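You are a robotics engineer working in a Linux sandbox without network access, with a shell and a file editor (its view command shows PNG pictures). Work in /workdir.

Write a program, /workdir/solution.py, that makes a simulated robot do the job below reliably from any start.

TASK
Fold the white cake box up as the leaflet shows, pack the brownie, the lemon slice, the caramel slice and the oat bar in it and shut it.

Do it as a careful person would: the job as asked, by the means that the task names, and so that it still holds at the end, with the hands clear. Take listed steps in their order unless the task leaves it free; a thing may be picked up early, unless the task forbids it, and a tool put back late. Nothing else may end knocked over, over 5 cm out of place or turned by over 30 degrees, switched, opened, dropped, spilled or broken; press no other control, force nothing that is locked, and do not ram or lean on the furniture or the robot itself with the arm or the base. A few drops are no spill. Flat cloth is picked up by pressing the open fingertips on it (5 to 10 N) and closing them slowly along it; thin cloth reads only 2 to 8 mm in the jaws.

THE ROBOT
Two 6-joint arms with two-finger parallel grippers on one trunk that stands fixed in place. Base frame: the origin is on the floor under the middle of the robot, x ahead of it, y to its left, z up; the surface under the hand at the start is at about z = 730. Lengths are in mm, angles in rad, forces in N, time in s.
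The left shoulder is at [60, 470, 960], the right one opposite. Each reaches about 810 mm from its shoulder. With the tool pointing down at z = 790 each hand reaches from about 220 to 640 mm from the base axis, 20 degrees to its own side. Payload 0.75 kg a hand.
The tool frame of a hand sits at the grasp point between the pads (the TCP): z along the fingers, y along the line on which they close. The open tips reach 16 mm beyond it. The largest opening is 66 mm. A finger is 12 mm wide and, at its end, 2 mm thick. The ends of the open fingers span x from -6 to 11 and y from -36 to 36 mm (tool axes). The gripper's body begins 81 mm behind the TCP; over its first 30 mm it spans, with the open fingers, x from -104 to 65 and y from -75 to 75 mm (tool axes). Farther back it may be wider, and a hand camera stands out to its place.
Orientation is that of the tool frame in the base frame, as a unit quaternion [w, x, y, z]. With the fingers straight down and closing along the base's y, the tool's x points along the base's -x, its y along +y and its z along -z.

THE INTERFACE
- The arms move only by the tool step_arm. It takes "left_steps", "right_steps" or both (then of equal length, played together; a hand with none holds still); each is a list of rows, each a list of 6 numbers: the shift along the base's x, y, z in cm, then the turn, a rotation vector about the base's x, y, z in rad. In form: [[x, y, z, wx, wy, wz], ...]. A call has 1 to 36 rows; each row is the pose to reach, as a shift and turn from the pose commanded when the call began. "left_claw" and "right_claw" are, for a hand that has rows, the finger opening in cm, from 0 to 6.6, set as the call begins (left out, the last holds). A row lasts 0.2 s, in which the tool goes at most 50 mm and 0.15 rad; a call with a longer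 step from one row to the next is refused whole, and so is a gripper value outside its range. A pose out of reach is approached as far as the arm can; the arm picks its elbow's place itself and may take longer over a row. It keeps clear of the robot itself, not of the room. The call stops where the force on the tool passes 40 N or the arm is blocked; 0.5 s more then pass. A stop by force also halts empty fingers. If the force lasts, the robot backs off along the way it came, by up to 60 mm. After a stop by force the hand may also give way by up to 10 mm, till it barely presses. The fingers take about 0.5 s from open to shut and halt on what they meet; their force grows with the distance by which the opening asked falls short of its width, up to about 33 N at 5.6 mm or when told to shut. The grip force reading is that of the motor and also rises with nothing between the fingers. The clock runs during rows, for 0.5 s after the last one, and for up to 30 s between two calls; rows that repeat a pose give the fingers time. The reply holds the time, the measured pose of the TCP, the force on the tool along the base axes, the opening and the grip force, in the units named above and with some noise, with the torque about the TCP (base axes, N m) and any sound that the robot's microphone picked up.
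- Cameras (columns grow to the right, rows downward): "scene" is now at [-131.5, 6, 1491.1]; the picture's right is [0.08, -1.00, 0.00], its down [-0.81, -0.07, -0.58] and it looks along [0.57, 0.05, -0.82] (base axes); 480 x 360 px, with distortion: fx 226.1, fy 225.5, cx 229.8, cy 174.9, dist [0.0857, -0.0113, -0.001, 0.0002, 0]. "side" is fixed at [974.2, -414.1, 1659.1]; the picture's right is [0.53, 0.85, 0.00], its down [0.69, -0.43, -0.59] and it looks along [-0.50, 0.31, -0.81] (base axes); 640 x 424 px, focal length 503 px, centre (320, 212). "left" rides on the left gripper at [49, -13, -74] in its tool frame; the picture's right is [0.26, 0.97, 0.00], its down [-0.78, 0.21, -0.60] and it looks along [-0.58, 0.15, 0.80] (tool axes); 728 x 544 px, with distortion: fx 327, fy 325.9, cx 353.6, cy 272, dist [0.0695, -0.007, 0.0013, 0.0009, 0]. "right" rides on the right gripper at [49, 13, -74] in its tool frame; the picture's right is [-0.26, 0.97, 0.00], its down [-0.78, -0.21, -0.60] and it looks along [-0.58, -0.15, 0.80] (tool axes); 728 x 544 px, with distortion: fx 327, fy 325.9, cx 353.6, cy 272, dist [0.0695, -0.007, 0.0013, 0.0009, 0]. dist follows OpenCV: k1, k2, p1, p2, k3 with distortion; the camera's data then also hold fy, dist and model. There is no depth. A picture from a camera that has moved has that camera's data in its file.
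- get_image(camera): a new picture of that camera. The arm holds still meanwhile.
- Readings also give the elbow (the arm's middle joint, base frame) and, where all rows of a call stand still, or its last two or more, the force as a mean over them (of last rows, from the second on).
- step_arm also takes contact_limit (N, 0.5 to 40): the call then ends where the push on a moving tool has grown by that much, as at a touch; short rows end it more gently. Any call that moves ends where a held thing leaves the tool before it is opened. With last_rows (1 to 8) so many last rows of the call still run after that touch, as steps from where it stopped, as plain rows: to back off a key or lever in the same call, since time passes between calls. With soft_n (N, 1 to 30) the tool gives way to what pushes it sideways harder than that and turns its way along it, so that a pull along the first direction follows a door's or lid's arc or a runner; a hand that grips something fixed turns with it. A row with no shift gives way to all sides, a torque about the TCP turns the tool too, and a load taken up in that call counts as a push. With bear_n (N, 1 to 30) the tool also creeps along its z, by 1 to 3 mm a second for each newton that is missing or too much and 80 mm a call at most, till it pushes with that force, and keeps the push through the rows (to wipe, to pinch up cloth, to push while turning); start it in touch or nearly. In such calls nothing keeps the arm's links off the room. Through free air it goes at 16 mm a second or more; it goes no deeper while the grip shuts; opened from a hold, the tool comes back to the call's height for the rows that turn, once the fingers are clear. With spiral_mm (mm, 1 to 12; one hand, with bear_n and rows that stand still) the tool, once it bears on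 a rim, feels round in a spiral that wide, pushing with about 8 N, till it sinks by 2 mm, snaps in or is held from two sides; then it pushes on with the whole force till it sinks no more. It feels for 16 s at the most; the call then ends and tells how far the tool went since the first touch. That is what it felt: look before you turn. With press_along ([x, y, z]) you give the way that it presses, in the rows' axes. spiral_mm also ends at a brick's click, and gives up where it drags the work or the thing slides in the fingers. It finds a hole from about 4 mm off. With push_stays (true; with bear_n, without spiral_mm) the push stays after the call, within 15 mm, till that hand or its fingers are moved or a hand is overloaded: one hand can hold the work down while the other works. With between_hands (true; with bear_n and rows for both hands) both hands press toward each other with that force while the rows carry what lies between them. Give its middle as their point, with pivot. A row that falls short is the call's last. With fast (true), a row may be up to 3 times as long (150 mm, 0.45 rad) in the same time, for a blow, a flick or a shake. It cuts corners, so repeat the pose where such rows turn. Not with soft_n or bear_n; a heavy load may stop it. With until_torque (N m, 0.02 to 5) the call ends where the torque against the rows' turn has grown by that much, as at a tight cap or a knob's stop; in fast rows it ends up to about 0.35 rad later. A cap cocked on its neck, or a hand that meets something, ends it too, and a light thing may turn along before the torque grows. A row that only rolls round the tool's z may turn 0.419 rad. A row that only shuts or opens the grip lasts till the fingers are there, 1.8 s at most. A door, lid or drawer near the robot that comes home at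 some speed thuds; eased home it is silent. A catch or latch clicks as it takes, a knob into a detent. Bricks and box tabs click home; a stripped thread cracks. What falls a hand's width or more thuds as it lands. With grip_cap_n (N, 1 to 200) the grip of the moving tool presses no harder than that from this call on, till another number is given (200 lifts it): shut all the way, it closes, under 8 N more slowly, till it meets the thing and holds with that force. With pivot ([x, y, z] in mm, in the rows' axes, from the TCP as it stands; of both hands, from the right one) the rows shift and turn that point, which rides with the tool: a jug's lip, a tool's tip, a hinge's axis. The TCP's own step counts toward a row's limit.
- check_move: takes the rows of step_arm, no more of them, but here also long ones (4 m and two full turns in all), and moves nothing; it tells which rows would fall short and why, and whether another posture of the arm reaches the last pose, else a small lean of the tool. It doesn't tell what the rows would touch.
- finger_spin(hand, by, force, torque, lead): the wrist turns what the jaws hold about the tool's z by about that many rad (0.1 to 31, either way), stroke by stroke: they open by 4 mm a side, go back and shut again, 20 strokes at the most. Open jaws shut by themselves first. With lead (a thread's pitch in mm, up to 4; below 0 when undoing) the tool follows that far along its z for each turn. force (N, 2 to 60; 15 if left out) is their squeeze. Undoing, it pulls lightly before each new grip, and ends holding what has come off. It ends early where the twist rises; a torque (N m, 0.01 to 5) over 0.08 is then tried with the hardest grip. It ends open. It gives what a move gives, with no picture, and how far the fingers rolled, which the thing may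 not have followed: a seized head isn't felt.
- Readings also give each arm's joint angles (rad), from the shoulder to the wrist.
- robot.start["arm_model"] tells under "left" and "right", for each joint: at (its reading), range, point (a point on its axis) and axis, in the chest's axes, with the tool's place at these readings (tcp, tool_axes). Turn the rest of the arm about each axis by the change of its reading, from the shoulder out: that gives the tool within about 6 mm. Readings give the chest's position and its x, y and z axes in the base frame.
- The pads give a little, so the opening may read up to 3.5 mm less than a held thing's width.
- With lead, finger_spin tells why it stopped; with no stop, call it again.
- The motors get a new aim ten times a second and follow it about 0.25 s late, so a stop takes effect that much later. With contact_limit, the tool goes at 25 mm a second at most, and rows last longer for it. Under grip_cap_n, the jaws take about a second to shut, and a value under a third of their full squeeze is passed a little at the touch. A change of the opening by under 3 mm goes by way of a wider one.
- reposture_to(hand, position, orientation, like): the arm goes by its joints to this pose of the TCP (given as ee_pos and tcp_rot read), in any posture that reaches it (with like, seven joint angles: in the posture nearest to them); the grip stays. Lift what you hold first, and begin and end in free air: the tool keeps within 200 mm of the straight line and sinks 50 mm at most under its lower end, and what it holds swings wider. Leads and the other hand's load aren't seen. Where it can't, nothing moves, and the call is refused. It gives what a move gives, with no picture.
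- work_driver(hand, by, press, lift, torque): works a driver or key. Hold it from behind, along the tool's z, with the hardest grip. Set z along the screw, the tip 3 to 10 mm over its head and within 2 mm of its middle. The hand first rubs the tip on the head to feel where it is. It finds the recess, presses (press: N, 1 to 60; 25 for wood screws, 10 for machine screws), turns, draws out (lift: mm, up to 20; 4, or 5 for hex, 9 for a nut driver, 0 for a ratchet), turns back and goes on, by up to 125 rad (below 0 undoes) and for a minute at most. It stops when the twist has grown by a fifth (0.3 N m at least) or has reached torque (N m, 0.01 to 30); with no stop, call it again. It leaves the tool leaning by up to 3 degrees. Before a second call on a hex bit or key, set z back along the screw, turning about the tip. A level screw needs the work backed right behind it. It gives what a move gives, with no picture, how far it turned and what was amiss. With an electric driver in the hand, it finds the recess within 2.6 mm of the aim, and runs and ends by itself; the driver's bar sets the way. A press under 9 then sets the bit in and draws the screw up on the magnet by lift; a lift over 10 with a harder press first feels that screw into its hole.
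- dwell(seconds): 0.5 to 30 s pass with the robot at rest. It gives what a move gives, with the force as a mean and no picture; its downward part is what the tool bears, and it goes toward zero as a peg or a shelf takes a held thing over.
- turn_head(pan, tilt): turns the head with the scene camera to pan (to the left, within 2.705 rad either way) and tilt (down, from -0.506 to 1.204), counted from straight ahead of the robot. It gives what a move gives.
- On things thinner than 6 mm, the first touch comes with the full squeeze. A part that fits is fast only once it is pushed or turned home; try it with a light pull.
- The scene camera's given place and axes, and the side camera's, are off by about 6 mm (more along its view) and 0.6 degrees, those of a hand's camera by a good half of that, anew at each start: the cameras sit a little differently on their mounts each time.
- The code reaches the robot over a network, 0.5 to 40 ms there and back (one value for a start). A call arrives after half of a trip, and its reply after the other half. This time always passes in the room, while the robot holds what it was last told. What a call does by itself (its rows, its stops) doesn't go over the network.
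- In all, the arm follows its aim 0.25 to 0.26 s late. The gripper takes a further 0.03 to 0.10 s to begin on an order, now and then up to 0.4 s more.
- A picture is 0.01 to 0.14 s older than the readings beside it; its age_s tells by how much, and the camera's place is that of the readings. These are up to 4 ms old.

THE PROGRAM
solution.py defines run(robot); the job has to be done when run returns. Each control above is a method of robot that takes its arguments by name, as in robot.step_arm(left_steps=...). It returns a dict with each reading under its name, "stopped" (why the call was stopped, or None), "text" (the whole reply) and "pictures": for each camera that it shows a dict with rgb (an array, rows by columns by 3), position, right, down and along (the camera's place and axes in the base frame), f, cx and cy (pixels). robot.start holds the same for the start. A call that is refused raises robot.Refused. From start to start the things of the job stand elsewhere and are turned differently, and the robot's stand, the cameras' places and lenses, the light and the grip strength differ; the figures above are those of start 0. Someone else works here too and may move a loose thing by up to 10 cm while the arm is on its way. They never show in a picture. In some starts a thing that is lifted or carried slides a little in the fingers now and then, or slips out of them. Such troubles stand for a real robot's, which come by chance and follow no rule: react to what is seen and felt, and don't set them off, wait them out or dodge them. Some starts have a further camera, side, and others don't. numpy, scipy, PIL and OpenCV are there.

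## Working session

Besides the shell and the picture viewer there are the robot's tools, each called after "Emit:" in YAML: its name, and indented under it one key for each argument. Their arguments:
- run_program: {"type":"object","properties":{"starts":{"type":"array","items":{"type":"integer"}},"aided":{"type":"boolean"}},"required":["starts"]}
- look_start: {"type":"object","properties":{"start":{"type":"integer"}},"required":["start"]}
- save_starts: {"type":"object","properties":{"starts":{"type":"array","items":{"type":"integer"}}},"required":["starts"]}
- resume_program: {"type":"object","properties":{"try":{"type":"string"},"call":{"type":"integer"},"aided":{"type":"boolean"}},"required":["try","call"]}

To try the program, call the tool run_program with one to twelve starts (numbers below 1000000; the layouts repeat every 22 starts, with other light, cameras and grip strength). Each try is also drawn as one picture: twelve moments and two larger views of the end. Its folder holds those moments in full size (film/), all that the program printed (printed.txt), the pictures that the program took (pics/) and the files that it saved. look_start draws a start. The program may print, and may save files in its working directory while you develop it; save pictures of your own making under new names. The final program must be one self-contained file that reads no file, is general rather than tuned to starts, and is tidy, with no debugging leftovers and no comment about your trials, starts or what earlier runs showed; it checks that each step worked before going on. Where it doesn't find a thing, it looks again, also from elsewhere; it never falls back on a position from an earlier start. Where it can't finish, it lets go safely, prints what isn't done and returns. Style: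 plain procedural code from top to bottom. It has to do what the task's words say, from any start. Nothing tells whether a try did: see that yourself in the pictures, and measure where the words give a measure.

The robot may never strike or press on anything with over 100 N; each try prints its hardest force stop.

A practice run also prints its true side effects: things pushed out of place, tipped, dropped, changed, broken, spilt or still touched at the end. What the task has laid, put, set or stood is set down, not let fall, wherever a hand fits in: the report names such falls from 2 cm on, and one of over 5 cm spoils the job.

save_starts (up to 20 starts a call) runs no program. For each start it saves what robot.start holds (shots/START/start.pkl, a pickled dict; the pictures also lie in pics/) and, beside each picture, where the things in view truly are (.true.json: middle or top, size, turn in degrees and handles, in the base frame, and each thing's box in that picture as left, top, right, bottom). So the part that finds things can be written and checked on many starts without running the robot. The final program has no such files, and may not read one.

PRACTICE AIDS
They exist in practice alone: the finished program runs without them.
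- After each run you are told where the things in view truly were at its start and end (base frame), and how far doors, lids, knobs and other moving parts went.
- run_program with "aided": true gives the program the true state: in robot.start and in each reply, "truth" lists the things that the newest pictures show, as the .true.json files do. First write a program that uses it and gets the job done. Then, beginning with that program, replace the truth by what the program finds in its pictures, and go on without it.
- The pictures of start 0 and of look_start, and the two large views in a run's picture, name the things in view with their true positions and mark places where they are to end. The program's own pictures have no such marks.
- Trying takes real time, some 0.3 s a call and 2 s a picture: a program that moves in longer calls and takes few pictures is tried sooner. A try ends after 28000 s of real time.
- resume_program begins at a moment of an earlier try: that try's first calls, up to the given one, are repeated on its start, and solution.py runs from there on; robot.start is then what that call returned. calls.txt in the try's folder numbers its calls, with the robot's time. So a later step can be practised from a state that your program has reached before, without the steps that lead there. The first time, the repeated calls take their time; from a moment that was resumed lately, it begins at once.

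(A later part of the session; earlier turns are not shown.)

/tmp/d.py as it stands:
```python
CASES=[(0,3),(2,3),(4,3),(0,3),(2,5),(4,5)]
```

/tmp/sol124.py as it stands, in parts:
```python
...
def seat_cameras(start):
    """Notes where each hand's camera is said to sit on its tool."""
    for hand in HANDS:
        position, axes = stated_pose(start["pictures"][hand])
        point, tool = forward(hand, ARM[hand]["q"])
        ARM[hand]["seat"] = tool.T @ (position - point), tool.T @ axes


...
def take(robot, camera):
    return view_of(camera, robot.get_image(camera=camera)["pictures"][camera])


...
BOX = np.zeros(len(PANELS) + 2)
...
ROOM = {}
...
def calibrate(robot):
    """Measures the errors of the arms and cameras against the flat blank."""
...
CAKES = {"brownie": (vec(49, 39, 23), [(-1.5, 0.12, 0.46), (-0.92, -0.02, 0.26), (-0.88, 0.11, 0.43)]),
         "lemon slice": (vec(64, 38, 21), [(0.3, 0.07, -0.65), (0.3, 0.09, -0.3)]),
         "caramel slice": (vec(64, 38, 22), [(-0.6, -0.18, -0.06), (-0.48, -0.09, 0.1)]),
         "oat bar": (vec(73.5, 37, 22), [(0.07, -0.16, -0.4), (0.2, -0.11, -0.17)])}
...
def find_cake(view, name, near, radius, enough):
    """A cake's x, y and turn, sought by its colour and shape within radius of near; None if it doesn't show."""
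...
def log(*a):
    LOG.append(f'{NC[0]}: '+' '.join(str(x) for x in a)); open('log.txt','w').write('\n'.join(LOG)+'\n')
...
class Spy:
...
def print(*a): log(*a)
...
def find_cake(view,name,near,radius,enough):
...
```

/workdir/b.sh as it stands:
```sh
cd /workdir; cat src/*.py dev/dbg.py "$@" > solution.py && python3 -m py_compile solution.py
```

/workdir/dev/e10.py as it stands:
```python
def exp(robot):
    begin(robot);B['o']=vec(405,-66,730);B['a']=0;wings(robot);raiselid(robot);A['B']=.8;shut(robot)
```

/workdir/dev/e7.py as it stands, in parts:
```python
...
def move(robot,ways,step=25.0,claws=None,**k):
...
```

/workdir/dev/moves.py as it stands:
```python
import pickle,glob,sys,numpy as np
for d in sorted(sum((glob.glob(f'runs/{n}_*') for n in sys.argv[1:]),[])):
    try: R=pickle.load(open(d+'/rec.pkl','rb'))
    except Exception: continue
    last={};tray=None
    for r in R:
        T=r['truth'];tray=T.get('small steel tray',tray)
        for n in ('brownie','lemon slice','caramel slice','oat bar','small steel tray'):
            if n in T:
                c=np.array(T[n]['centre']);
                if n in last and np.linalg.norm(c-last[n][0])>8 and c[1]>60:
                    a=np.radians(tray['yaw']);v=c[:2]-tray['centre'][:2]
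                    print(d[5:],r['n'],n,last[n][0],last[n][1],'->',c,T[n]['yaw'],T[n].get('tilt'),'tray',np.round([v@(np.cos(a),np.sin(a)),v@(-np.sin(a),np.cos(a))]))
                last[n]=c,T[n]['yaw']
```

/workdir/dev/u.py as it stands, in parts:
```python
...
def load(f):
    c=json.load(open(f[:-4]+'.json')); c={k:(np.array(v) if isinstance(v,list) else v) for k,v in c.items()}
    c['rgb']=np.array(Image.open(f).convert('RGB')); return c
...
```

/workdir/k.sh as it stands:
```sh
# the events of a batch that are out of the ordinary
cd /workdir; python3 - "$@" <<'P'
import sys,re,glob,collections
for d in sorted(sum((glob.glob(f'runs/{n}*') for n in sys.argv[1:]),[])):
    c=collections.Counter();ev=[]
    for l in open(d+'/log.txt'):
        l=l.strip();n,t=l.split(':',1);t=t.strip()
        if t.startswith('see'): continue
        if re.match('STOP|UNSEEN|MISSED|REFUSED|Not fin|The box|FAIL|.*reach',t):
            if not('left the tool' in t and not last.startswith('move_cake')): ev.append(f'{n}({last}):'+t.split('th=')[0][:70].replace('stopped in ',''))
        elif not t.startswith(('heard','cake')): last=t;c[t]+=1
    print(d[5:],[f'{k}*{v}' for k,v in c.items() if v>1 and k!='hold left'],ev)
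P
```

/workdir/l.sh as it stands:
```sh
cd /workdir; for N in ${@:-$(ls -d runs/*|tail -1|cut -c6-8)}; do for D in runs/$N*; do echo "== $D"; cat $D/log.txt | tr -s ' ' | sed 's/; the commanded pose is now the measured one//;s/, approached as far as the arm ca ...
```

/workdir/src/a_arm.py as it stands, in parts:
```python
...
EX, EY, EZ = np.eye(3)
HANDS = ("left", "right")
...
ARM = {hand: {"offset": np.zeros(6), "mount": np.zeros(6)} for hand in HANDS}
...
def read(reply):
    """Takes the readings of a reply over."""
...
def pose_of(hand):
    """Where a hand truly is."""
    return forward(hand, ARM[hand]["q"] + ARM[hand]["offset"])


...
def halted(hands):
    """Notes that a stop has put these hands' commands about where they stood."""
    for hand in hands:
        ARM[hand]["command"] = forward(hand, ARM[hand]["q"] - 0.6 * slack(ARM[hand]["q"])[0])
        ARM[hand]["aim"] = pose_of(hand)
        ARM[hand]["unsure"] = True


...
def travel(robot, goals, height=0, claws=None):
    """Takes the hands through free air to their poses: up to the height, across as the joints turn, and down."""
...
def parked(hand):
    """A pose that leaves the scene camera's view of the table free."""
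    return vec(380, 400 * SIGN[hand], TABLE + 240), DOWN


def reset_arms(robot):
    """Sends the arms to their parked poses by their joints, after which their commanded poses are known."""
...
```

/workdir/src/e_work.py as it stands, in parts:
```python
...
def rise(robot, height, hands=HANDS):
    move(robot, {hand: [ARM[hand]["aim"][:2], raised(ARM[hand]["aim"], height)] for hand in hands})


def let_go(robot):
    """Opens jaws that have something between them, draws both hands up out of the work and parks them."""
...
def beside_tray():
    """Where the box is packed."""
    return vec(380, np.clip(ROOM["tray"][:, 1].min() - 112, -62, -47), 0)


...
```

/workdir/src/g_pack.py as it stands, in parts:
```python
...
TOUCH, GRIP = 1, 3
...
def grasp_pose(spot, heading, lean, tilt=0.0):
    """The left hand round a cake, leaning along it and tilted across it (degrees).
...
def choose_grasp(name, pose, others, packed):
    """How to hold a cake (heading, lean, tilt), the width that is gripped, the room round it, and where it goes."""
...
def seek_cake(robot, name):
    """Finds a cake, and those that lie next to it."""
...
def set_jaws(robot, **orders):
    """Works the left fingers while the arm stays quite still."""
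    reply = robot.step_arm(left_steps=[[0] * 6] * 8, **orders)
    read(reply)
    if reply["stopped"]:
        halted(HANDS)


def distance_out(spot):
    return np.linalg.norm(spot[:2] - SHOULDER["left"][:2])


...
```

```bash
cd /workdir; ./k.sh 176
```

```text
176_start259 ['drag_blank*2', 'carry_box*6', 'prise inner*2', 'prise far wing*2'] ['438(lower_lid):The box is folded, packed and shut.']
176_start260 ['prise far wall*2', 'sweep far wall*2', 'carry_box*6', 'prise inner*2', 'prise far wing*2', 'move_cake oat bar*7', 'move_cake caramel slice*6', 'move_cake lemon slice*4', 'move_cake brownie*5'] ['364(move_cake oat bar):STOP row 15 (left hand): the held thing left the tool; the ', '379(move_cake oat bar):UNSEEN ', '407(move_cake oat bar):STOP row 4 (left hand): the held thing left the tool; the c', '442(move_cake caramel slice):left hand out of reach, approached as far as the arm can: row 6 (row 6', '472(move_cake caramel slice):left hand out of reach, approached as far as the arm can: row 6 (row 6', '502(move_cake caramel slice):left hand out of reach, approached as far as the arm can: row 6 (row 6', '532(move_cake lemon slice):left hand out of reach, approached as far as the arm can: row 6 (row 6', '562(move_cake lemon slice):left hand out of reach, approached as far as the arm can: row 6 (row 6', '592(move_cake lemon slice):left hand out of reach, approached as far as the arm can: row 6 (row 6', '622(move_cake brownie):left hand out of reach, approached as far as the arm can: row 6 (row 6', '652(move_cake brownie):left hand out of reach, approached as far as the arm can: row 6 (row 6', '682(move_cake brownie):left hand out of reach, approached as far as the arm can: row 6 (row 6', '712(move_cake oat bar):left hand out of reach, approached as far as the arm can: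 row 6 (row 6', '742(move_cake oat bar):left hand out of reach, approached as far as the arm can: row 6 (row 6', '770(move_cake oat bar):STOP row 5 (left hand): the held thing left the tool; the c', '798(move_cake caramel slice):left hand out of reach, approached as far as the arm can: row 7 (row 7', '828(move_cake caramel slice):left hand out of reach, approached as far as the arm can: row 6 (row 6', '939(move_cake brownie):UNSEEN ', '950(move_cake brownie):UNSEEN ', '961(move_cake brownie):UNSEEN ', "961(move_cake brownie):Not finished: the box can't be made out. Not done: packing the cakes, "]
176_start261 ['drag_blank*2', 'prise far wall*2', 'carry_box*6', 'prise inner*2', 'prise far wing*2', 'prise flap*2'] ['462(lower_lid):The box is folded, packed and shut.']
176_start262 ['drag_blank*2', 'prise far wall*3', 'carry_box*6', 'prise inner*2', 'prise far wing*2'] ['459(lower_lid):The box is folded, packed and shut.']
176_start263 ['prise far wall*3', 'carry_box*6', 'prise far wing*2'] ['189(prise inner):UNSEEN ', '308(prise far wing):STOP row 9 (left hand): the force on the tool passed its li', '480(lower_lid):The box is folded, packed and shut.']
176_start264 ['drag_blank*2', 'prise far wall*2', 'carry_box*6', 'prise inner*2', 'move_cake oat bar*5', 'move_cake brownie*2'] ['354(move_cake oat bar):STOP row 4 (left hand): the held thing left the tool; the c', '380(move_cake oat bar):STOP row 4 (left hand): the held thing left the tool; the c', '406(move_cake oat bar):STOP row 4 (left hand): the held thing left the tool; the c', '491(move_cake oat bar):STOP row 4 (left hand): the held thing left the tool; the c', '551(lower_lid):The box is folded, packed and shut.']
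176_start267 ['drag_blank*3', 'prise far wall*2', 'carry_box*5', 'lock_front*2', 'prise flap*3', 'move_cake lemon slice*2'] ['424(move_cake lemon slice):STOP row 4 (left hand): the held thing left the tool; the c', '518(lower_lid):The box is folded, packed and shut.']
176_start268 ['drag_blank*2', 'prise far wall*2', 'carry_box*6', 'prise inner*2', 'sweep far wing*2'] ['447(lower_lid):The box is folded, packed and shut.']
176_start269 ['drag_blank*2', 'prise far wall*2', 'carry_box*6', 'lock_front*2', 'sweep far wing*2'] ['476(lower_lid):The box is folded, packed and shut.']
176_start270 ['prise far wall*2', 'carry_box*6', 'prise inner*2', 'prise flap*3'] ['450(lower_lid):The box is folded, packed and shut.']
176_start271 ['drag_blank*2', 'prise far wall*2', 'carry_box*5', 'prise far wing*2'] ['448(lower_lid):The box is folded, packed and shut.']
176_start280 ['drag_blank*2', 'prise far wall*2', 'carry_box*5', 'prise far wing*2', 'prise flap*3', 'move_cake caramel slice*2'] ['475(lower_lid):The box is folded, packed and shut.']
```

```bash
cd /workdir && python3 dev/moves.py 176 | cut -c1-130 | head -20; cat runs/176_start260/log.txt | tr -s ' ' | sed -n '/ pack/,$p' | grep -e see -e UNSEEN | sed 's/F=.*B=/B=/;s/L=.*x=/x=/' | awk 'NR<6||NR>17' | cut -c1-120; python3 - <<'E'
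import pickle,numpy as np
for s in (260,264,267,262,263,270):
    R=pickle.load(open(f'/workdir/runs/176_start{s}/rec.pkl','rb'));print(s,np.degrees(R[-1]['ARM']['left']['offset']).round(1))
E
ls runs/176_start260/pics | grep png | awk -F_ '$1>350 && $1<440' | tr '\n' ' ';ls runs/176_start264/pics | grep png | awk -F_ '$1>340 && $1<380' | tr '\n' ' '
```

```text
176_start260 519 brownie [380. 137. 746.] -92.0 -> [390. 135. 746.] -92.0 0 tray [  5. -97.]
176_start260 519 lemon slice [452. 138. 744.] -97.0 -> [463. 136. 744.] -97.0 0 tray [ -2. -24.]
176_start260 519 caramel slice [529. 142. 745.] -98.0 -> [541. 144. 745.] -98.0 0 tray [-17.  53.]
176_start260 521 small steel tray [487. 132. 735.] -95.0 -> [499. 130. 735.] -95.0 0 tray [0. 0.]
176_start260 845 brownie [401. 144. 746.] -89.0 -> [409. 143. 746.] -89.0 0 tray [ -5. -98.]
176_start260 847 small steel tray [506. 129. 735.] -95.0 -> [515. 128. 735.] -95.0 0 tray [0. 0.]
176_start264 461 brownie [427. 280. 746.] -99.0 -> [485. 251. 746.] -99.0 0 tray [ 20. -45.]
176_start280 411 caramel slice [540. 204. 745.] 89.0 -> [630. 206. 745.] 95.0 0 tray [ -8. -55.]
352: see th=-0 B=26 x=379 y=-49 | err T-7 I+7 Ebn-3
379: UNSEEN th=-0 B=26 x=379 y=-49 | err th-19 T-7 I+7 x+79 y+41
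390: see th=20 B=29 x=301 y=-90 | err T-7 I+7
392: see th=19 B=27 x=299 y=-88 | err T-7 I+7
422: see th=20 B=27 x=299 y=-88 | err T-7 I+7 Ebn-3
785: see th=21 B=28 x=301 y=-85 | err T-6 I+7
815: see th=21 B=28 x=300 y=-85 | err T-6 I+7 Ebn-3
845: see th=21 B=27 x=301 y=-84 | err T-6 I+7 Ebn-3 y+3
862: see th=20 B=29 x=301 y=-85 | err T-6 I+7 Sf-3 Ebf-4 x-3
879: see th=20 B=29 x=301 y=-84 | err T-6 I+7 Fl-7 Sf-3 Ebf-5 x-3 y+3
896: see th=20 B=27 x=305 y=-84 | err T-6 I+6 Fl-3 Ebn-3 Ebf-3
922: see th=20 B=26 x=304 y=-83 | err T-6 I+6 Ebf-3 y+4
939: UNSEEN th=20 B=26 x=304 y=-83 | err th-29 x-37 y-26
950: UNSEEN th=20 B=26 x=304 y=-83 | err th-29 x-38 y-26
961: UNSEEN th=20 B=26 x=304 y=-83 | err th-29 x-38 y-26
260 [ 0.1 -0.2 -0.1 -0.9 -0.1 -0.4]
264 [ 0.3  0.2 -0.2 -1.5 -1.2  0.9]
267 [-0.7 -0.1  0.1  0.3 -1.9 -0.2]
262 [-1.6  0.2 -0.2  3.1 -1.4 -1.1]
263 [ 0.5  0.1 -0.1 -1.9 -1.1  0. ]
270 [ 1.4 -0.3  0.3 -3.4  0.2 -0.3]
357_right.png 359_right.png 370_right.png 376_right.png 384_right.png 397_right.png 399_scene.png 401_left.png 403_left.png 405_left.png 407_left.png 429_left.png 431_scene.png 433_right.png 436_right.png 439_left.png 345_right.png 348_right.png 358_right.png 365_right.png 372_right.png 
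```

View /workdir/runs/176_start260/film.png

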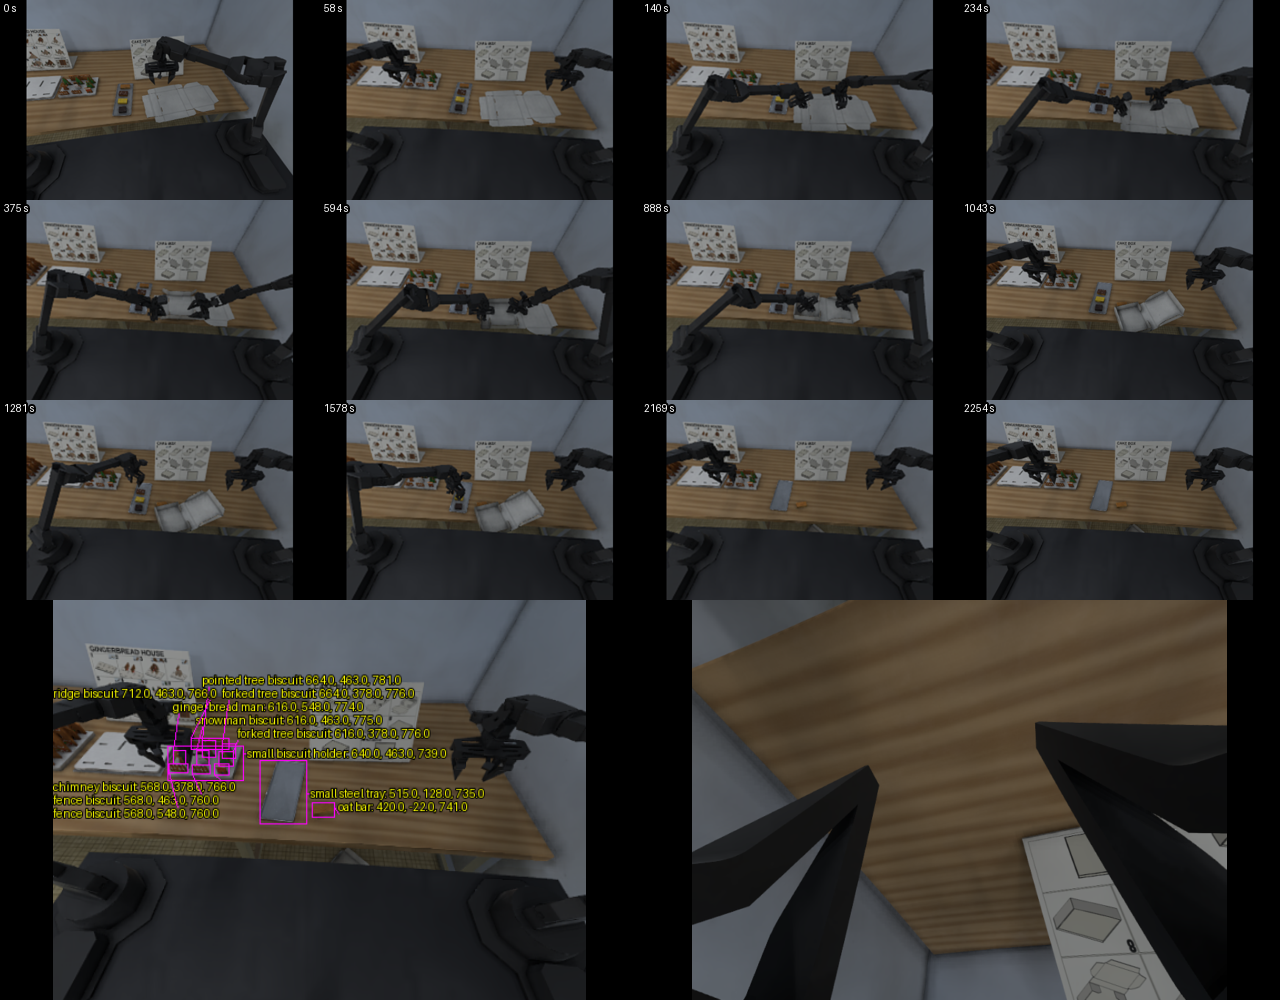

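```bash
cd /workdir && cat > dev/e9.py <<'E'
def run(robot):
    robot=Spy(robot);read(robot.start);seat_cameras(robot.start);halted(HANDS);reset_arms(robot);calibrate(robot)
    travel(robot, {hand: parked(hand) for hand in HANDS}, 130)
    scene = take(robot, "scene");BOX[[-2,-1,0]]=beside_tray()
    for name in CAKES: ROOM[name] = find_cake(scene, name, ROOM["tray"].mean(axis=0), 190, 0.4)
    n=max([k for k in CAKES if k!='brownie'],key=lambda k:distance_out(ROOM[k]))
    for dz,G in CASES:
        pose,others=seek_cake(robot,n)
        for back, radius in (((10, 0, -80), 14), ((0, 0, -40), 5)):
            grasp, width, room, spot = choose_grasp(n, pose, others, {})
            point, tool = grasp_pose(pose, *grasp)
            travel(robot, {"left": (point + tool @ back, tool)}, claws={"left": 66})
            pose = find_cake(take(robot, "left"), n, pose, radius, 0.7)
            if pose is None: break
        if pose is None: continue
        t=TR[n];log('CASE',n,dz,G,grasp[1:],'err',pose[:2]-t['centre'][:2],t['centre'])
        point, tool = grasp_pose(pose, *grasp);point=point+dz*EZ
        def w(a): r=robot.get_image(camera='left');read(r);t=TR[n];log('  ',a,pose_of('left')[0]-point,'w',ARM['left']['width'],'g',r['left_grip_force'],t['centre'],t['tilt'],ARM['left']['force'][2])
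        try:
            move(robot, {"left": [(point - 34 * tool[:, 2], tool)] * 2 + [(point, tool)] * 2}, 8,{"left": min(66, width + 1.5 * max(room, 5))})
            move(robot, {"left": [(point, tool)] * 4}, claws={"left": width + 6}, grip_cap_n=GRIP);a=ARM['left']['width']
            set_jaws(robot, left_claw=0, grip_cap_n=TOUCH);b=ARM['left']['width']
            set_jaws(robot, grip_cap_n=G);w(f"grip {a} {b} {ARM['left']['width']}")
            move(robot,{'left':[(point+33*EZ,tool)]},10,carrying=True);w('up')
            move(robot,{'left':[(point+2*EZ,tool)]*2},10,carrying=True)
            set_jaws(robot,left_claw=5.0);rise(robot,90,['left'])
        except Stopped: let_go(robot)
E
echo 'CASES=[(0,3),(0,3),(-3,3),(0,6),(-3,6)]' > /tmp/d.py;./b.sh dev/e9.py /tmp/d.py
```

```text
(no output)
```

Emit:
run_program:
  starts: [260,264,267]
  aided: true

```text
start 260: the program crashed; ended at 144 s after 62 calls; force stops 0; side effects: flapjack is still touched; picture: runs/177_start260/film.png
truly, at the start (base frame, mm): white cake box middle [422.0, -206.0, 731.0], turned -174.0 degrees; brownie middle [382.0, 136.0, 746.0], turned -92.0 degrees; white cake box inside top [422.0, -207.0, 733.0], turned -174.0 degrees; lemon slice middle [454.0, 137.0, 744.0], turned -97.0 degrees; caramel slice middle [526.0, 133.0, 745.0], turned -99.0 degrees; oat bar middle [597.0, 120.0, 745.0], turned -93.0 degrees; white cake box right front ear middle [283.0, -108.0, 731.0], turned to -0.0 degrees (shut 90.0, open 0.0); white cake box front wall middle [410.0, -94.0, 731.0], turned to -0.0 degrees (shut 90.0, open 0.0); white cake box wall top middle [406.0, -65.0, 731.0], turned to -0.0 degrees (shut 90.0, open 0.0); white cake box inner wall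 middle [403.0, -37.0, 731.0], turned to -0.0 degrees (shut 90.0, open 0.0); white cake box right side middle [295.0, -220.0, 731.0], turned to 0.0 degrees (shut 90.0, open 0.0); white cake box left front ear middle [536.0, -80.0, 731.0], turned to -0.0 degrees (shut 90.0, open 0.0); white cake box right back ear middle [308.0, -331.0, 731.0], turned to 0.0 degrees (shut 90.0, open 0.0); white cake box left side middle [548.0, -192.0, 731.0], turned to 0.0 degrees (shut 90.0, open 0.0); white cake box back wall middle [434.0, -317.0, 731.0], turned to -0.0 degrees (shut 90.0, open 0.0); fence biscuit middle [568.0, 548.0, 760.0], turned -90.0 degrees
truly, at the end (base frame, mm): white cake box middle [422.0, -206.0, 731.0], turned -174.0 degrees; brownie middle [382.0, 136.0, 746.0], turned -92.0 degrees; white cake box inside top [422.0, -207.0, 733.0], turned -174.0 degrees; lemon slice middle [454.0, 137.0, 744.0], turned -97.0 degrees; caramel slice middle [526.0, 133.0, 745.0], turned -99.0 degrees; oat bar middle [599.0, 120.0, 745.0], turned -93.0 degrees; small steel tray middle [490.0, 131.0, 735.0], turned -95.0 degrees; white cake box left front ear middle [536.0, -80.0, 731.0], turned to -0.0 degrees (shut 90.0, open 0.0); white cake box inner wall middle [403.0, -37.0, 731.0], turned to -0.0 degrees (shut 90.0, open 0.0); forked tree biscuit middle [616.0, 378.0, 776.0], turned -90.0 degrees; chimney biscuit middle [568.0, 378.0, 766.0], turned -90.0 degrees; white cake box right lid wing middle [330.0, -440.0, 731.0], turned to 0.0 degrees (shut 90.0, open 0.0); white cake box lid middle [446.0, -424.0, 731.0], turned to 0.0 degrees (shut 90.0, open 0.0); white cake box wall top middle [406.0, -65.0, 731.0], turned to -0.0 degrees (shut 90.0, open 0.0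); forked tree biscuit middle [664.0, 378.0, 776.0], turned -90.0 degrees; white cake box back wall middle [434.0, -317.0, 731.0], turned to -0.0 degrees (shut 90.0, open 0.0)
truly, parts that move: white cake box right front ear turns from 90 (shut) to 0 (open) degrees: -0 at the start, -0 to -0 on the way, -0 at the end; white cake box front wall turns from 90 (shut) to 0 (open) degrees: -0 at the start, -0 to -0 on the way, -0 at the end; white cake box wall top turns from 90 (shut) to 0 (open) degrees: -0 at the start, -0 to -0 on the way, -0 at the end; white cake box inner wall turns from 90 (shut) to 0 (open) degrees: -0 at the start, -0 to -0 on the way, -0 at the end; white cake box right side turns from 90 (shut) to 0 (open) degrees: 0 at the start, 0 to 0 on the way, 0 at the end; white cake box left front ear turns from 90 (shut) to 0 (open) degrees: -0 at the start, -0 to -0 on the way, -0 at the end; white cake box right back ear turns from 90 (shut) to 0 (open) degrees: 0 at the start, 0 to 0 on the way, 0 at the end; white cake box left side turns from 90 (shut) to 0 (open) degrees: 0 at the start, 0 to 0 on the way, 0 at the end
Traceback (most recent call last):
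  File "solution.py", line 1780, in run
    set_jaws(robot, grip_cap_n=G);w(f"grip {a} {b} {ARM['left']['width']}")
                                  ~^^^^^^^^^^^^^^^^^^^^^^^^^^^^^^^^^^^^^^^^
  File "solution.py", line 1775, in w
    def w(a): r=robot.get_image(camera='left');read(r);t=TR[n];log('  ',a,pose_of('left')[0]-point,'w',ARM['left']['width'],'g',r['left_grip_force'],t['centre'],t['tilt'],ARM['left']['force'][2])
                                               ~~~~^^^
  File "solution.py", line 117, in read
    w, x, y, z = reply[hand + "_tcp_rot"]
                 ~~~~~^^^^^^^^^^^^^^^^^^^
KeyError: 'left_tcp_rot'

start 264: the program crashed; ended at 166 s after 64 calls; force stops 0; side effects: flapjack is still touched; picture: runs/177_start264/film.png
truly, at the start (base frame, mm): white cake box middle [459.0, -157.0, 731.0], turned 156.0 degrees; brownie middle [427.0, 280.0, 746.0], turned -99.0 degrees; white cake box inside top [458.0, -159.0, 733.0], turned 156.0 degrees; lemon slice middle [499.0, 271.0, 744.0], turned -104.0 degrees; caramel slice middle [569.0, 258.0, 745.0], turned -106.0 degrees; oat bar middle [638.0, 237.0, 745.0], turned -100.0 degrees; small steel tray middle [533.0, 261.0, 735.0], turned -102.0 degrees; chimney biscuit middle [518.0, 428.0, 766.0], turned -90.0 degrees; white cake box right side middle [343.0, -105.0, 731.0], turned to 0.0 degrees (shut 90.0, open 0.0); white cake box right front ear middle [389.0, -3.0, 731.0], turned to -0.0 degrees (shut 90.0, open 0.0); forked tree biscuit middle [566.0, 428.0, 776.0], turned -90.0 degrees; white cake box right back ear middle [297.0, -207.0, 731.0], turned to 0.0 degrees (shut 90.0, open 0.0); white cake box front wall middle [505.0, -55.0, 731.0], turned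 to -0.0 degrees (shut 90.0, open 0.0); forked tree biscuit middle [614.0, 428.0, 776.0], turned -90.0 degrees; white cake box wall top middle [517.0, -28.0, 731.0], turned to -0.0 degrees (shut 90.0, open 0.0); white cake box back wall middle [413.0, -260.0, 731.0], turned to -0.0 degrees (shut 90.0, open 0.0)
truly, at the end (base frame, mm): white cake box middle [459.0, -157.0, 731.0], turned 156.0 degrees; brownie middle [427.0, 280.0, 746.0], turned -99.0 degrees; white cake box inside top [458.0, -159.0, 733.0], turned 156.0 degrees; lemon slice middle [499.0, 271.0, 744.0], turned -104.0 degrees; caramel slice middle [569.0, 258.0, 745.0], turned -106.0 degrees; oat bar middle [639.0, 236.0, 745.0], turned -100.0 degrees; small steel tray middle [533.0, 261.0, 735.0], turned -102.0 degrees; forked tree biscuit middle [614.0, 428.0, 776.0], turned -90.0 degrees; forked tree biscuit middle [566.0, 428.0, 776.0], turned -90.0 degrees; chimney biscuit middle [518.0, 428.0, 766.0], turned -90.0 degrees; white cake box lid middle [369.0, -357.0, 731.0], turned to 0.0 degrees (shut 90.0, open 0.0); white cake box inner wall middle [528.0, -3.0, 731.0], turned to -0.0 degrees (shut 90.0, open 0.0); white cake box lid flap middle [327.0, -451.0, 731.0], turned to 0.0 degrees (shut 90.0, open 0.0); white cake box left lid wing middle [474.0, -408.0, 731.0], turned to 0.0 degrees (shut 90.0, open 0.0); ridge biscuit middle [662.0, 513.0, 766.0], turned -90.0 degrees; small biscuit holder middle [590.0, 513.0, 739.0], turned -90.0 degrees
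truly, parts that move: white cake box right side turns from 90 (shut) to 0 (open) degrees: 0 at the start, 0 to 0 on the way, 0 at the end; white cake box right front ear turns from 90 (shut) to 0 (open) degrees: -0 at the start, -0 to -0 on the way, -0 at the end; white cake box right back ear turns from 90 (shut) to 0 (open) degrees: 0 at the start, 0 to 0 on the way, 0 at the end; white cake box front wall turns from 90 (shut) to 0 (open) degrees: -0 at the start, -0 to -0 on the way, -0 at the end; white cake box wall top turns from 90 (shut) to 0 (open) degrees: -0 at the start, -0 to -0 on the way, -0 at the end; white cake box back wall turns from 90 (shut) to 0 (open) degrees: -0 at the start, -0 to -0 on the way, -0 at the end; white cake box lid turns from 90 (shut) to 0 (open) degrees: 0 at the start, 0 to 0 on the way, 0 at the end; white cake box lid flap turns from 90 (shut) to 0 (open) degrees: 0 at the start, 0 to 0 on the way, 0 at the end
Traceback (most recent call last):
  File "solution.py", line 1780, in run
    set_jaws(robot, grip_cap_n=G);w(f"grip {a} {b} {ARM['left']['width']}")
                                  ~^^^^^^^^^^^^^^^^^^^^^^^^^^^^^^^^^^^^^^^^
  File "solution.py", line 1775, in w
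    def w(a): r=robot.get_image(camera='left');read(r);t=TR[n];log('  ',a,pose_of('left')[0]-point,'w',ARM['left']['width'],'g',r['left_grip_force'],t['centre'],t['tilt'],ARM['left']['force'][2])
                                               ~~~~^^^
  File "solution.py", line 117, in read
    w, x, y, z = reply[hand + "_tcp_rot"]
                 ~~~~~^^^^^^^^^^^^^^^^^^^
KeyError: 'left_tcp_rot'

start 267: the program crashed; ended at 157 s after 63 calls; force stops 0; side effects: lemon slice is still touched; picture: runs/177_start267/film.png
truly, at the start (base frame, mm): white cake box middle [353.0, -83.0, 731.0], turned 158.0 degrees; brownie middle [730.0, 280.0, 746.0], turned 89.0 degrees; white cake box inside top [353.0, -84.0, 733.0], turned 158.0 degrees; lemon slice middle [657.0, 278.0, 744.0], turned 84.0 degrees; caramel slice middle [585.0, 281.0, 745.0], turned 82.0 degrees; oat bar middle [514.0, 293.0, 745.0], turned 88.0 degrees; white cake box front wall middle [394.0, 22.0, 731.0], turned to -0.0 degrees (shut 90.0, open 0.0); white cake box right side middle [235.0, -36.0, 731.0], turned to 0.0 degrees (shut 90.0, open 0.0); white cake box wall top middle [405.0, 49.0, 731.0], turned to -0.0 degrees (shut 90.0, open 0.0); white cake box back wall middle [312.0, -187.0, 731.0], turned to -0.0 degrees (shut 90.0, open 0.0); white cake box right front ear middle [276.0, 68.0, 731.0], turned to -0.0 degrees (shut 90.0, open 0.0); white cake box left side middle [471.0, -130.0, 731.0], turned to 0.0 degrees (shut 90.0, open 0.0); white cake box inner wall middle [415.0, 75.0, 731.0], turned to -0.0 degrees (shut 90.0, open 0.0); chimney biscuit middle [468.0, 478.0, 766.0], turned -90.0 degrees; white cake box left front ear middle [513.0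, -25.0, 731.0], turned to -0.0 degrees (shut 90.0, open 0.0); white cake box right back ear middle [194.0, -140.0, 731.0], turned to 0.0 degrees (shut 90.0, open 0.0)
truly, at the end (base frame, mm): white cake box middle [353.0, -83.0, 731.0], turned 158.0 degrees; brownie middle [730.0, 280.0, 746.0], turned 89.0 degrees; white cake box inside top [353.0, -84.0, 733.0], turned 158.0 degrees; lemon slice middle [655.0, 277.0, 744.0], turned 85.0 degrees; caramel slice middle [585.0, 281.0, 745.0], turned 82.0 degrees; oat bar middle [514.0, 292.0, 745.0], turned 88.0 degrees; small steel tray middle [622.0, 283.0, 735.0], turned 86.0 degrees; forked tree biscuit middle [564.0, 478.0, 776.0], turned -90.0 degrees; forked tree biscuit middle [516.0, 478.0, 776.0], turned -90.0 degrees; white cake box left lid wing middle [380.0, -333.0, 731.0], turned to 0.0 degrees (shut 90.0, open 0.0); chimney biscuit middle [468.0, 478.0, 766.0], turned -90.0 degrees; ridge biscuit middle [612.0, 563.0, 766.0], turned -90.0 degrees; white cake box lid flap middle [235.0, -382.0, 731.0], turned to 0.0 degrees (shut 90.0, open 0.0); pointed tree biscuit middle [564.0, 563.0, 781.0], turned -90.0 degrees; white cake box lid middle [273.0, -287.0, 731.0], turned to -0.0 degrees (shut 90.0, open 0.0); white cake box left back ear middle [430.0, -233.0, 731.0], turned to 0.0 degrees (shut 90.0, open 0.0)
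truly, parts that move: white cake box front wall turns from 90 (shut) to 0 (open) degrees: -0 at the start, -0 to -0 on the way, -0 at the end; white cake box right side turns from 90 (shut) to 0 (open) degrees: 0 at the start, 0 to 0 on the way, 0 at the end; white cake box wall top turns from 90 (shut) to 0 (open) degrees: -0 at the start, -0 to -0 on the way, -0 at the end; white cake box back wall turns from 90 (shut) to 0 (open) degrees: -0 at the start, -0 to -0 on the way, -0 at the end; white cake box right front ear turns from 90 (shut) to 0 (open) degrees: -0 at the start, -0 to -0 on the way, -0 at the end; white cake box left side turns from 90 (shut) to 0 (open) degrees: 0 at the start, 0 to 0 on the way, 0 at the end; white cake box inner wall turns from 90 (shut) to 0 (open) degrees: -0 at the start, -0 to -0 on the way, -0 at the end; white cake box left front ear turns from 90 (shut) to 0 (open) degrees: -0 at the start, -0 to -0 on the way, -0 at the end
Traceback (most recent call last):
  File "solution.py", line 1780, in run
    set_jaws(robot, grip_cap_n=G);w(f"grip {a} {b} {ARM['left']['width']}")
                                  ~^^^^^^^^^^^^^^^^^^^^^^^^^^^^^^^^^^^^^^^^
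  File "solution.py", line 1775, in w
    def w(a): r=robot.get_image(camera='left');read(r);t=TR[n];log('  ',a,pose_of('left')[0]-point,'w',ARM['left']['width'],'g',r['left_grip_force'],t['centre'],t['tilt'],ARM['left']['force'][2])
                                               ~~~~^^^
  File "solution.py", line 117, in read
    w, x, y, z = reply[hand + "_tcp_rot"]
                 ~~~~~^^^^^^^^^^^^^^^^^^^
KeyError: 'left_tcp_rot'
```

```bash
cd /workdir; ./l.sh | grep -v ' see '|sed 's/\.0\b//g'; ls runs/177_start264/pics | grep left.png | tr '\n' ' '
```

```text
== runs/177_start260
57: CASE oat bar 0 3 (18, 10) err [ 0.9 -2.2] [597, 120, 745]
== runs/177_start264
59: CASE oat bar 0 3 (3, 12) err [ 2.7 -2.8] [638, 237, 745]
== runs/177_start267
58: CASE lemon slice 0 3 (3, 14) err [ 4.7 -6. ] [657, 278, 744]
000_left.png 007_left.png 010_left.png 012_left.png 016_left.png 019_left.png 021_left.png 025_left.png 028_left.png 032_left.png 070_left.png 073_left.png 075_left.png 081_left.png 
```

```bash
cd /workdir && sed -i "s/r=robot.get_image(camera='left');read(r);t=TR/r=LAST[0];robot.get_image(camera='left');t=TR/" dev/e9.py && cat >> dev/e9.py <<'E'
LAST=[0];_read=read
def read(r): LAST[0]=r;_read(r)
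E
./b.sh dev/e9.py /tmp/d.py
```

```text
(no output)
```

Emit:
run_program:
  starts: [260,264]
  aided: true

```text
start 260: the program ran to its end; ended at 271 s after 139 calls; force stops 0; side effects: none; picture: runs/178_start260/film.png
truly, at the start (base frame, mm): white cake box middle [422.0, -206.0, 731.0], turned -174.0 degrees; brownie middle [382.0, 136.0, 746.0], turned -92.0 degrees; white cake box inside top [422.0, -207.0, 733.0], turned -174.0 degrees; lemon slice middle [454.0, 137.0, 744.0], turned -97.0 degrees; caramel slice middle [526.0, 133.0, 745.0], turned -99.0 degrees; oat bar middle [597.0, 120.0, 745.0], turned -93.0 degrees; white cake box right front ear middle [283.0, -108.0, 731.0], turned to -0.0 degrees (shut 90.0, open 0.0); white cake box front wall middle [410.0, -94.0, 731.0], turned to -0.0 degrees (shut 90.0, open 0.0); white cake box wall top middle [406.0, -65.0, 731.0], turned to -0.0 degrees (shut 90.0, open 0.0); white cake box inner wall middle [403.0, -37.0, 731.0], turned to -0.0 degrees (shut 90.0, open 0.0); white cake box right side middle [295.0, -220.0, 731.0], turned to 0.0 degrees (shut 90.0, open 0.0); white cake box left front ear middle [536.0, -80.0, 731.0], turned to -0.0 degrees (shut 90.0, open 0.0); white cake box right back ear middle [308.0, -331.0, 731.0], turned to 0.0 degrees (shut 90.0, open 0.0); white cake box left side middle [548.0, -192.0, 731.0], turned to 0.0 degrees (shut 90.0, open 0.0); white cake box back wall middle [434.0, -317.0, 731.0], turned to -0.0 degrees (shut 90.0, open 0.0); fence biscuit middle [568.0, 548.0, 760.0], turned -90.0 degrees
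truly, at the end (base frame, mm): white cake box middle [422.0, -206.0, 731.0], turned -174.0 degrees; brownie middle [380.0, 136.0, 746.0], turned -92.0 degrees; white cake box inside top [422.0, -207.0, 733.0], turned -174.0 degrees; lemon slice middle [453.0, 137.0, 744.0], turned -97.0 degrees; caramel slice middle [524.0, 133.0, 745.0], turned -99.0 degrees; oat bar middle [608.0, 120.0, 745.0], turned -98.0 degrees; small steel tray middle [488.0, 131.0, 735.0], turned -95.0 degrees; white cake box left front ear middle [536.0, -80.0, 731.0], turned to -0.0 degrees (shut 90.0, open 0.0); white cake box right lid wing middle [330.0, -440.0, 731.0], turned to 0.0 degrees (shut 90.0, open 0.0); white cake box lid middle [446.0, -424.0, 731.0], turned to 0.0 degrees (shut 90.0, open 0.0); forked tree biscuit middle [616.0, 378.0, 776.0], turned -90.0 degrees; white cake box back wall middle [434.0, -317.0, 731.0], turned to -0.0 degrees (shut 90.0, open 0.0); white cake box right back ear middle [308.0, -331.0, 731.0], turned to 0.0 degrees (shut 90.0, open 0.0); chimney biscuit middle [568.0, 378.0, 766.0], turned -90.0 degrees; forked tree biscuit middle [664.0, 378.0, 776.0], turned -90.0 degrees; white cake box inner wall middle [403.0, -37.0, 731.0], turned to -0.0 degrees (shut 90.0, open 0.0)
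truly, parts that move: white cake box right front ear turns from 90 (shut) to 0 (open) degrees: -0 at the start, -0 to -0 on the way, -0 at the end; white cake box front wall turns from 90 (shut) to 0 (open) degrees: -0 at the start, -0 to -0 on the way, -0 at the end; white cake box wall top turns from 90 (shut) to 0 (open) degrees: -0 at the start, -0 to -0 on the way, -0 at the end; white cake box inner wall turns from 90 (shut) to 0 (open) degrees: -0 at the start, -0 to -0 on the way, -0 at the end; white cake box right side turns from 90 (shut) to 0 (open) degrees: 0 at the start, 0 to 0 on the way, 0 at the end; white cake box left front ear turns from 90 (shut) to 0 (open) degrees: -0 at the start, -0 to -0 on the way, -0 at the end; white cake box right back ear turns from 90 (shut) to 0 (open) degrees: 0 at the start, 0 to 0 on the way, 0 at the end; white cake box left side turns from 90 (shut) to 0 (open) degrees: 0 at the start, 0 to 0 on the way, 0 at the end

start 264: the program ran to its end; ended at 315 s after 143 calls; force stops 0; side effects: none; picture: runs/178_start264/film.png
truly, at the start (base frame, mm): white cake box middle [459.0, -157.0, 731.0], turned 156.0 degrees; brownie middle [427.0, 280.0, 746.0], turned -99.0 degrees; white cake box inside top [458.0, -159.0, 733.0], turned 156.0 degrees; lemon slice middle [499.0, 271.0, 744.0], turned -104.0 degrees; caramel slice middle [569.0, 258.0, 745.0], turned -106.0 degrees; oat bar middle [638.0, 237.0, 745.0], turned -100.0 degrees; small steel tray middle [533.0, 261.0, 735.0], turned -102.0 degrees; chimney biscuit middle [518.0, 428.0, 766.0], turned -90.0 degrees; white cake box right side middle [343.0, -105.0, 731.0], turned to 0.0 degrees (shut 90.0, open 0.0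); white cake box right front ear middle [389.0, -3.0, 731.0], turned to -0.0 degrees (shut 90.0, open 0.0); forked tree biscuit middle [566.0, 428.0, 776.0], turned -90.0 degrees; white cake box right back ear middle [297.0, -207.0, 731.0], turned to 0.0 degrees (shut 90.0, open 0.0); white cake box front wall middle [505.0, -55.0, 731.0], turned to -0.0 degrees (shut 90.0, open 0.0); forked tree biscuit middle [614.0, 428.0, 776.0], turned -90.0 degrees; white cake box wall top middle [517.0, -28.0, 731.0], turned to -0.0 degrees (shut 90.0, open 0.0); white cake box back wall middle [413.0, -260.0, 731.0], turned to -0.0 degrees (shut 90.0, open 0.0)
truly, at the end (base frame, mm): white cake box middle [459.0, -157.0, 731.0], turned 156.0 degrees; brownie middle [427.0, 280.0, 746.0], turned -99.0 degrees; white cake box inside top [458.0, -159.0, 733.0], turned 156.0 degrees; lemon slice middle [499.0, 272.0, 744.0], turned -104.0 degrees; caramel slice middle [569.0, 258.0, 745.0], turned -106.0 degrees; oat bar middle [633.0, 238.0, 745.0], turned -101.0 degrees; small steel tray middle [533.0, 261.0, 735.0], turned -102.0 degrees; forked tree biscuit middle [614.0, 428.0, 776.0], turned -90.0 degrees; forked tree biscuit middle [566.0, 428.0, 776.0], turned -90.0 degrees; chimney biscuit middle [518.0, 428.0, 766.0], turned -90.0 degrees; white cake box lid middle [369.0, -357.0, 731.0], turned to 0.0 degrees (shut 90.0, open 0.0); white cake box lid flap middle [327.0, -451.0, 731.0], turned to 0.0 degrees (shut 90.0, open 0.0); white cake box left lid wing middle [474.0, -408.0, 731.0], turned to 0.0 degrees (shut 90.0, open 0.0); white cake box inner wall middle [528.0, -3.0, 731.0], turned to -0.0 degrees (shut 90.0, open 0.0); pointed tree biscuit middle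 [614.0, 513.0, 781.0], turned -90.0 degrees; ridge biscuit middle [662.0, 513.0, 766.0], turned -90.0 degrees
truly, parts that move: white cake box right side turns from 90 (shut) to 0 (open) degrees: 0 at the start, 0 to 0 on the way, 0 at the end; white cake box right front ear turns from 90 (shut) to 0 (open) degrees: -0 at the start, -0 to -0 on the way, -0 at the end; white cake box right back ear turns from 90 (shut) to 0 (open) degrees: 0 at the start, 0 to 0 on the way, 0 at the end; white cake box front wall turns from 90 (shut) to 0 (open) degrees: -0 at the start, -0 to -0 on the way, -0 at the end; white cake box wall top turns from 90 (shut) to 0 (open) degrees: -0 at the start, -0 to -0 on the way, -0 at the end; white cake box back wall turns from 90 (shut) to 0 (open) degrees: -0 at the start, -0 to -0 on the way, -0 at the end; white cake box lid turns from 90 (shut) to 0 (open) degrees: 0 at the start, 0 to 0 on the way, 0 at the end; white cake box lid flap turns from 90 (shut) to 0 (open) degrees: 0 at the start, 0 to 0 on the way, 0 at the end
```

```bash
cd /workdir; ./l.sh | grep -v ' see '|sed 's/\.0\b//g'
```

```text
== runs/178_start260
57: CASE oat bar 0 3 (18, 10) err [ 0.8 -2.3] [597, 120, 745]
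62: grip 42 38.4 38.4 [ 0.1 -0.6 -0.6] w 38.4 g 1.9 [597, 120, 746] 4 2.6
64: up [-0.5 -0.1 32. ] w 38.4 g 1.9 [597, 121, 779] 4 -5.3
73: CASE oat bar 0 3 (18, 10) err [ 0.7 -2.6] [597, 121, 745]
78: grip 41.9 39.1 39.1 [ 1.1 -0.9 -0.5] w 39.1 g 2.5 [598, 120, 745] 1 2.5
80: up [-0.6 -0.3 32.9] w 37.7 g 1.2 [599, 121, 766] 6 -4.9
89: CASE oat bar -3 3 (12, 14) err [ 2.1 -2.2] [599, 120, 745]
94: grip 44.4 40.5 40.5 [-0. -1.1 1.9] w 40.5 g 2.8 [601, 119, 745] 1 0.1
95: STOP stopped in row 4 (left hand): the held thing left the tool
113: CASE oat bar 0 6 (15, 14) err [ 1.6 -2. ] [606, 120, 745]
118: grip 48.4 40.6 39.5 [ 0.1 -0.3 -0.9] w 39.5 g 4.9 [607, 119, 745] 0 -0.8
120: up [ 0.1 -0.5 31.4] w 37.7 g 5 [608, 119, 775] 8 -5
129: CASE oat bar -3 6 (18, 14) err [ 1.6 -2.1] [609, 119, 745]
134: grip 44.6 39.1 38.9 [ 2.1 -1.5 0.4] w 38.9 g 5.6 [612, 118, 746] 5 2.4
136: up [-0.3 0. 32.5] w 38.7 g 4.4 [610, 120, 778] 5 -4
== runs/178_start264
59: CASE oat bar 0 3 (3, 12) err [ 2.6 -2.6] [638, 237, 745]
64: grip 44.1 40.1 39.1 [-2.9 0.2 -3.1] w 39.1 g 2.7 [634, 237, 745] 1 0.2
66: up [-0.9 0.3 30.8] w 39.1 g 3.3 [636, 237, 779] 2 -4
75: CASE oat bar 0 3 (0, 12) err [ 2.7 -2.6] [635, 236, 745]
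80: grip 43.1 39.4 39.4 [ 1.1 -0.6 0.3] w 39.4 g 3 [635, 236, 745] 0 3.1
82: up [-0.4 0.2 31.9] w 39.4 g 2.6 [634, 237, 777] 0 -4.2
92: CASE oat bar -3 3 (0, 12) err [ 3. -3.3] [633, 238, 745]
97: grip 43.7 39.3 39.3 [-0.2 1.4 -1.7] w 39.3 g 3.6 [632, 239, 745] 1 -0.3
98: STOP stopped in row 4 (left hand): the held thing left the tool
116: CASE oat bar 0 6 (0, 12) err [ 0.9 -1.9] [636, 237, 745]
121: grip 42.9 39.7 38.6 [0.7 0.3 0.2] w 38.6 g 5.5 [634, 238, 745] 0 1.1
123: up [-0.1 0.9 31.2] w 38.6 g 5.6 [633, 239, 776] 0 -4.9
133: CASE oat bar -3 6 (6, 10) err [ 3.3 -2.2] [633, 238, 745]
138: grip 44.5 39.9 38.7 [ 0.2 -0.9 -0.1] w 38.7 g 4.3 [632, 237, 745] 0 2.5
140: up [-0.6 0.6 30.9] w 37.7 g 6 [632, 239, 776] 2 -4
```

View /workdir/runs/177_start264/pics/081_left.png

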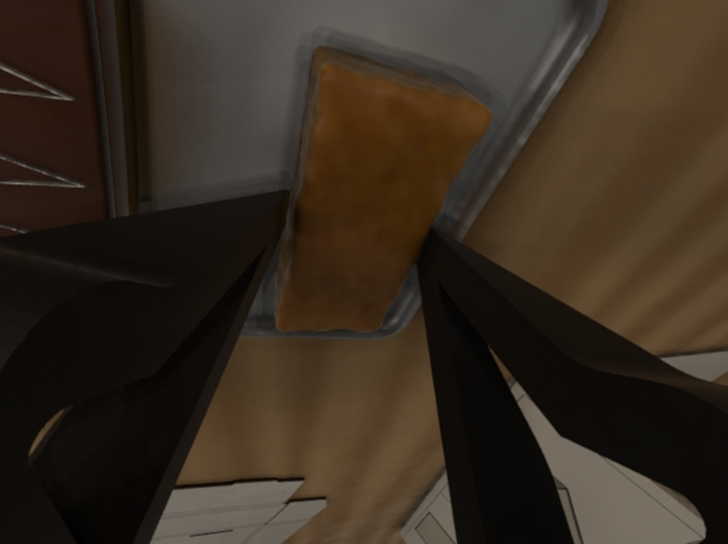

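```bash
cd /workdir && python3 - <<'E'
s=open('dev/e9.py').read()
s=s.replace("""    n=max([k for k in CAKES if k!='brownie'],key=lambda k:distance_out(ROOM[k]))
    for dz,G in CASES:
""","""    G0={284:6,534:8,322:11,276:15}[int(ALLT['brownie']['centre'][0])]
    for n in CAKES:
        dz,G=0,G0*(1+(n=='oat bar'))
""").replace('left_claw=5.0','left_claw=(width+8)/10')
open('dev/e10.py','w').write(s)
E
./b.sh dev/e10.py
```

```text
(no output)
```

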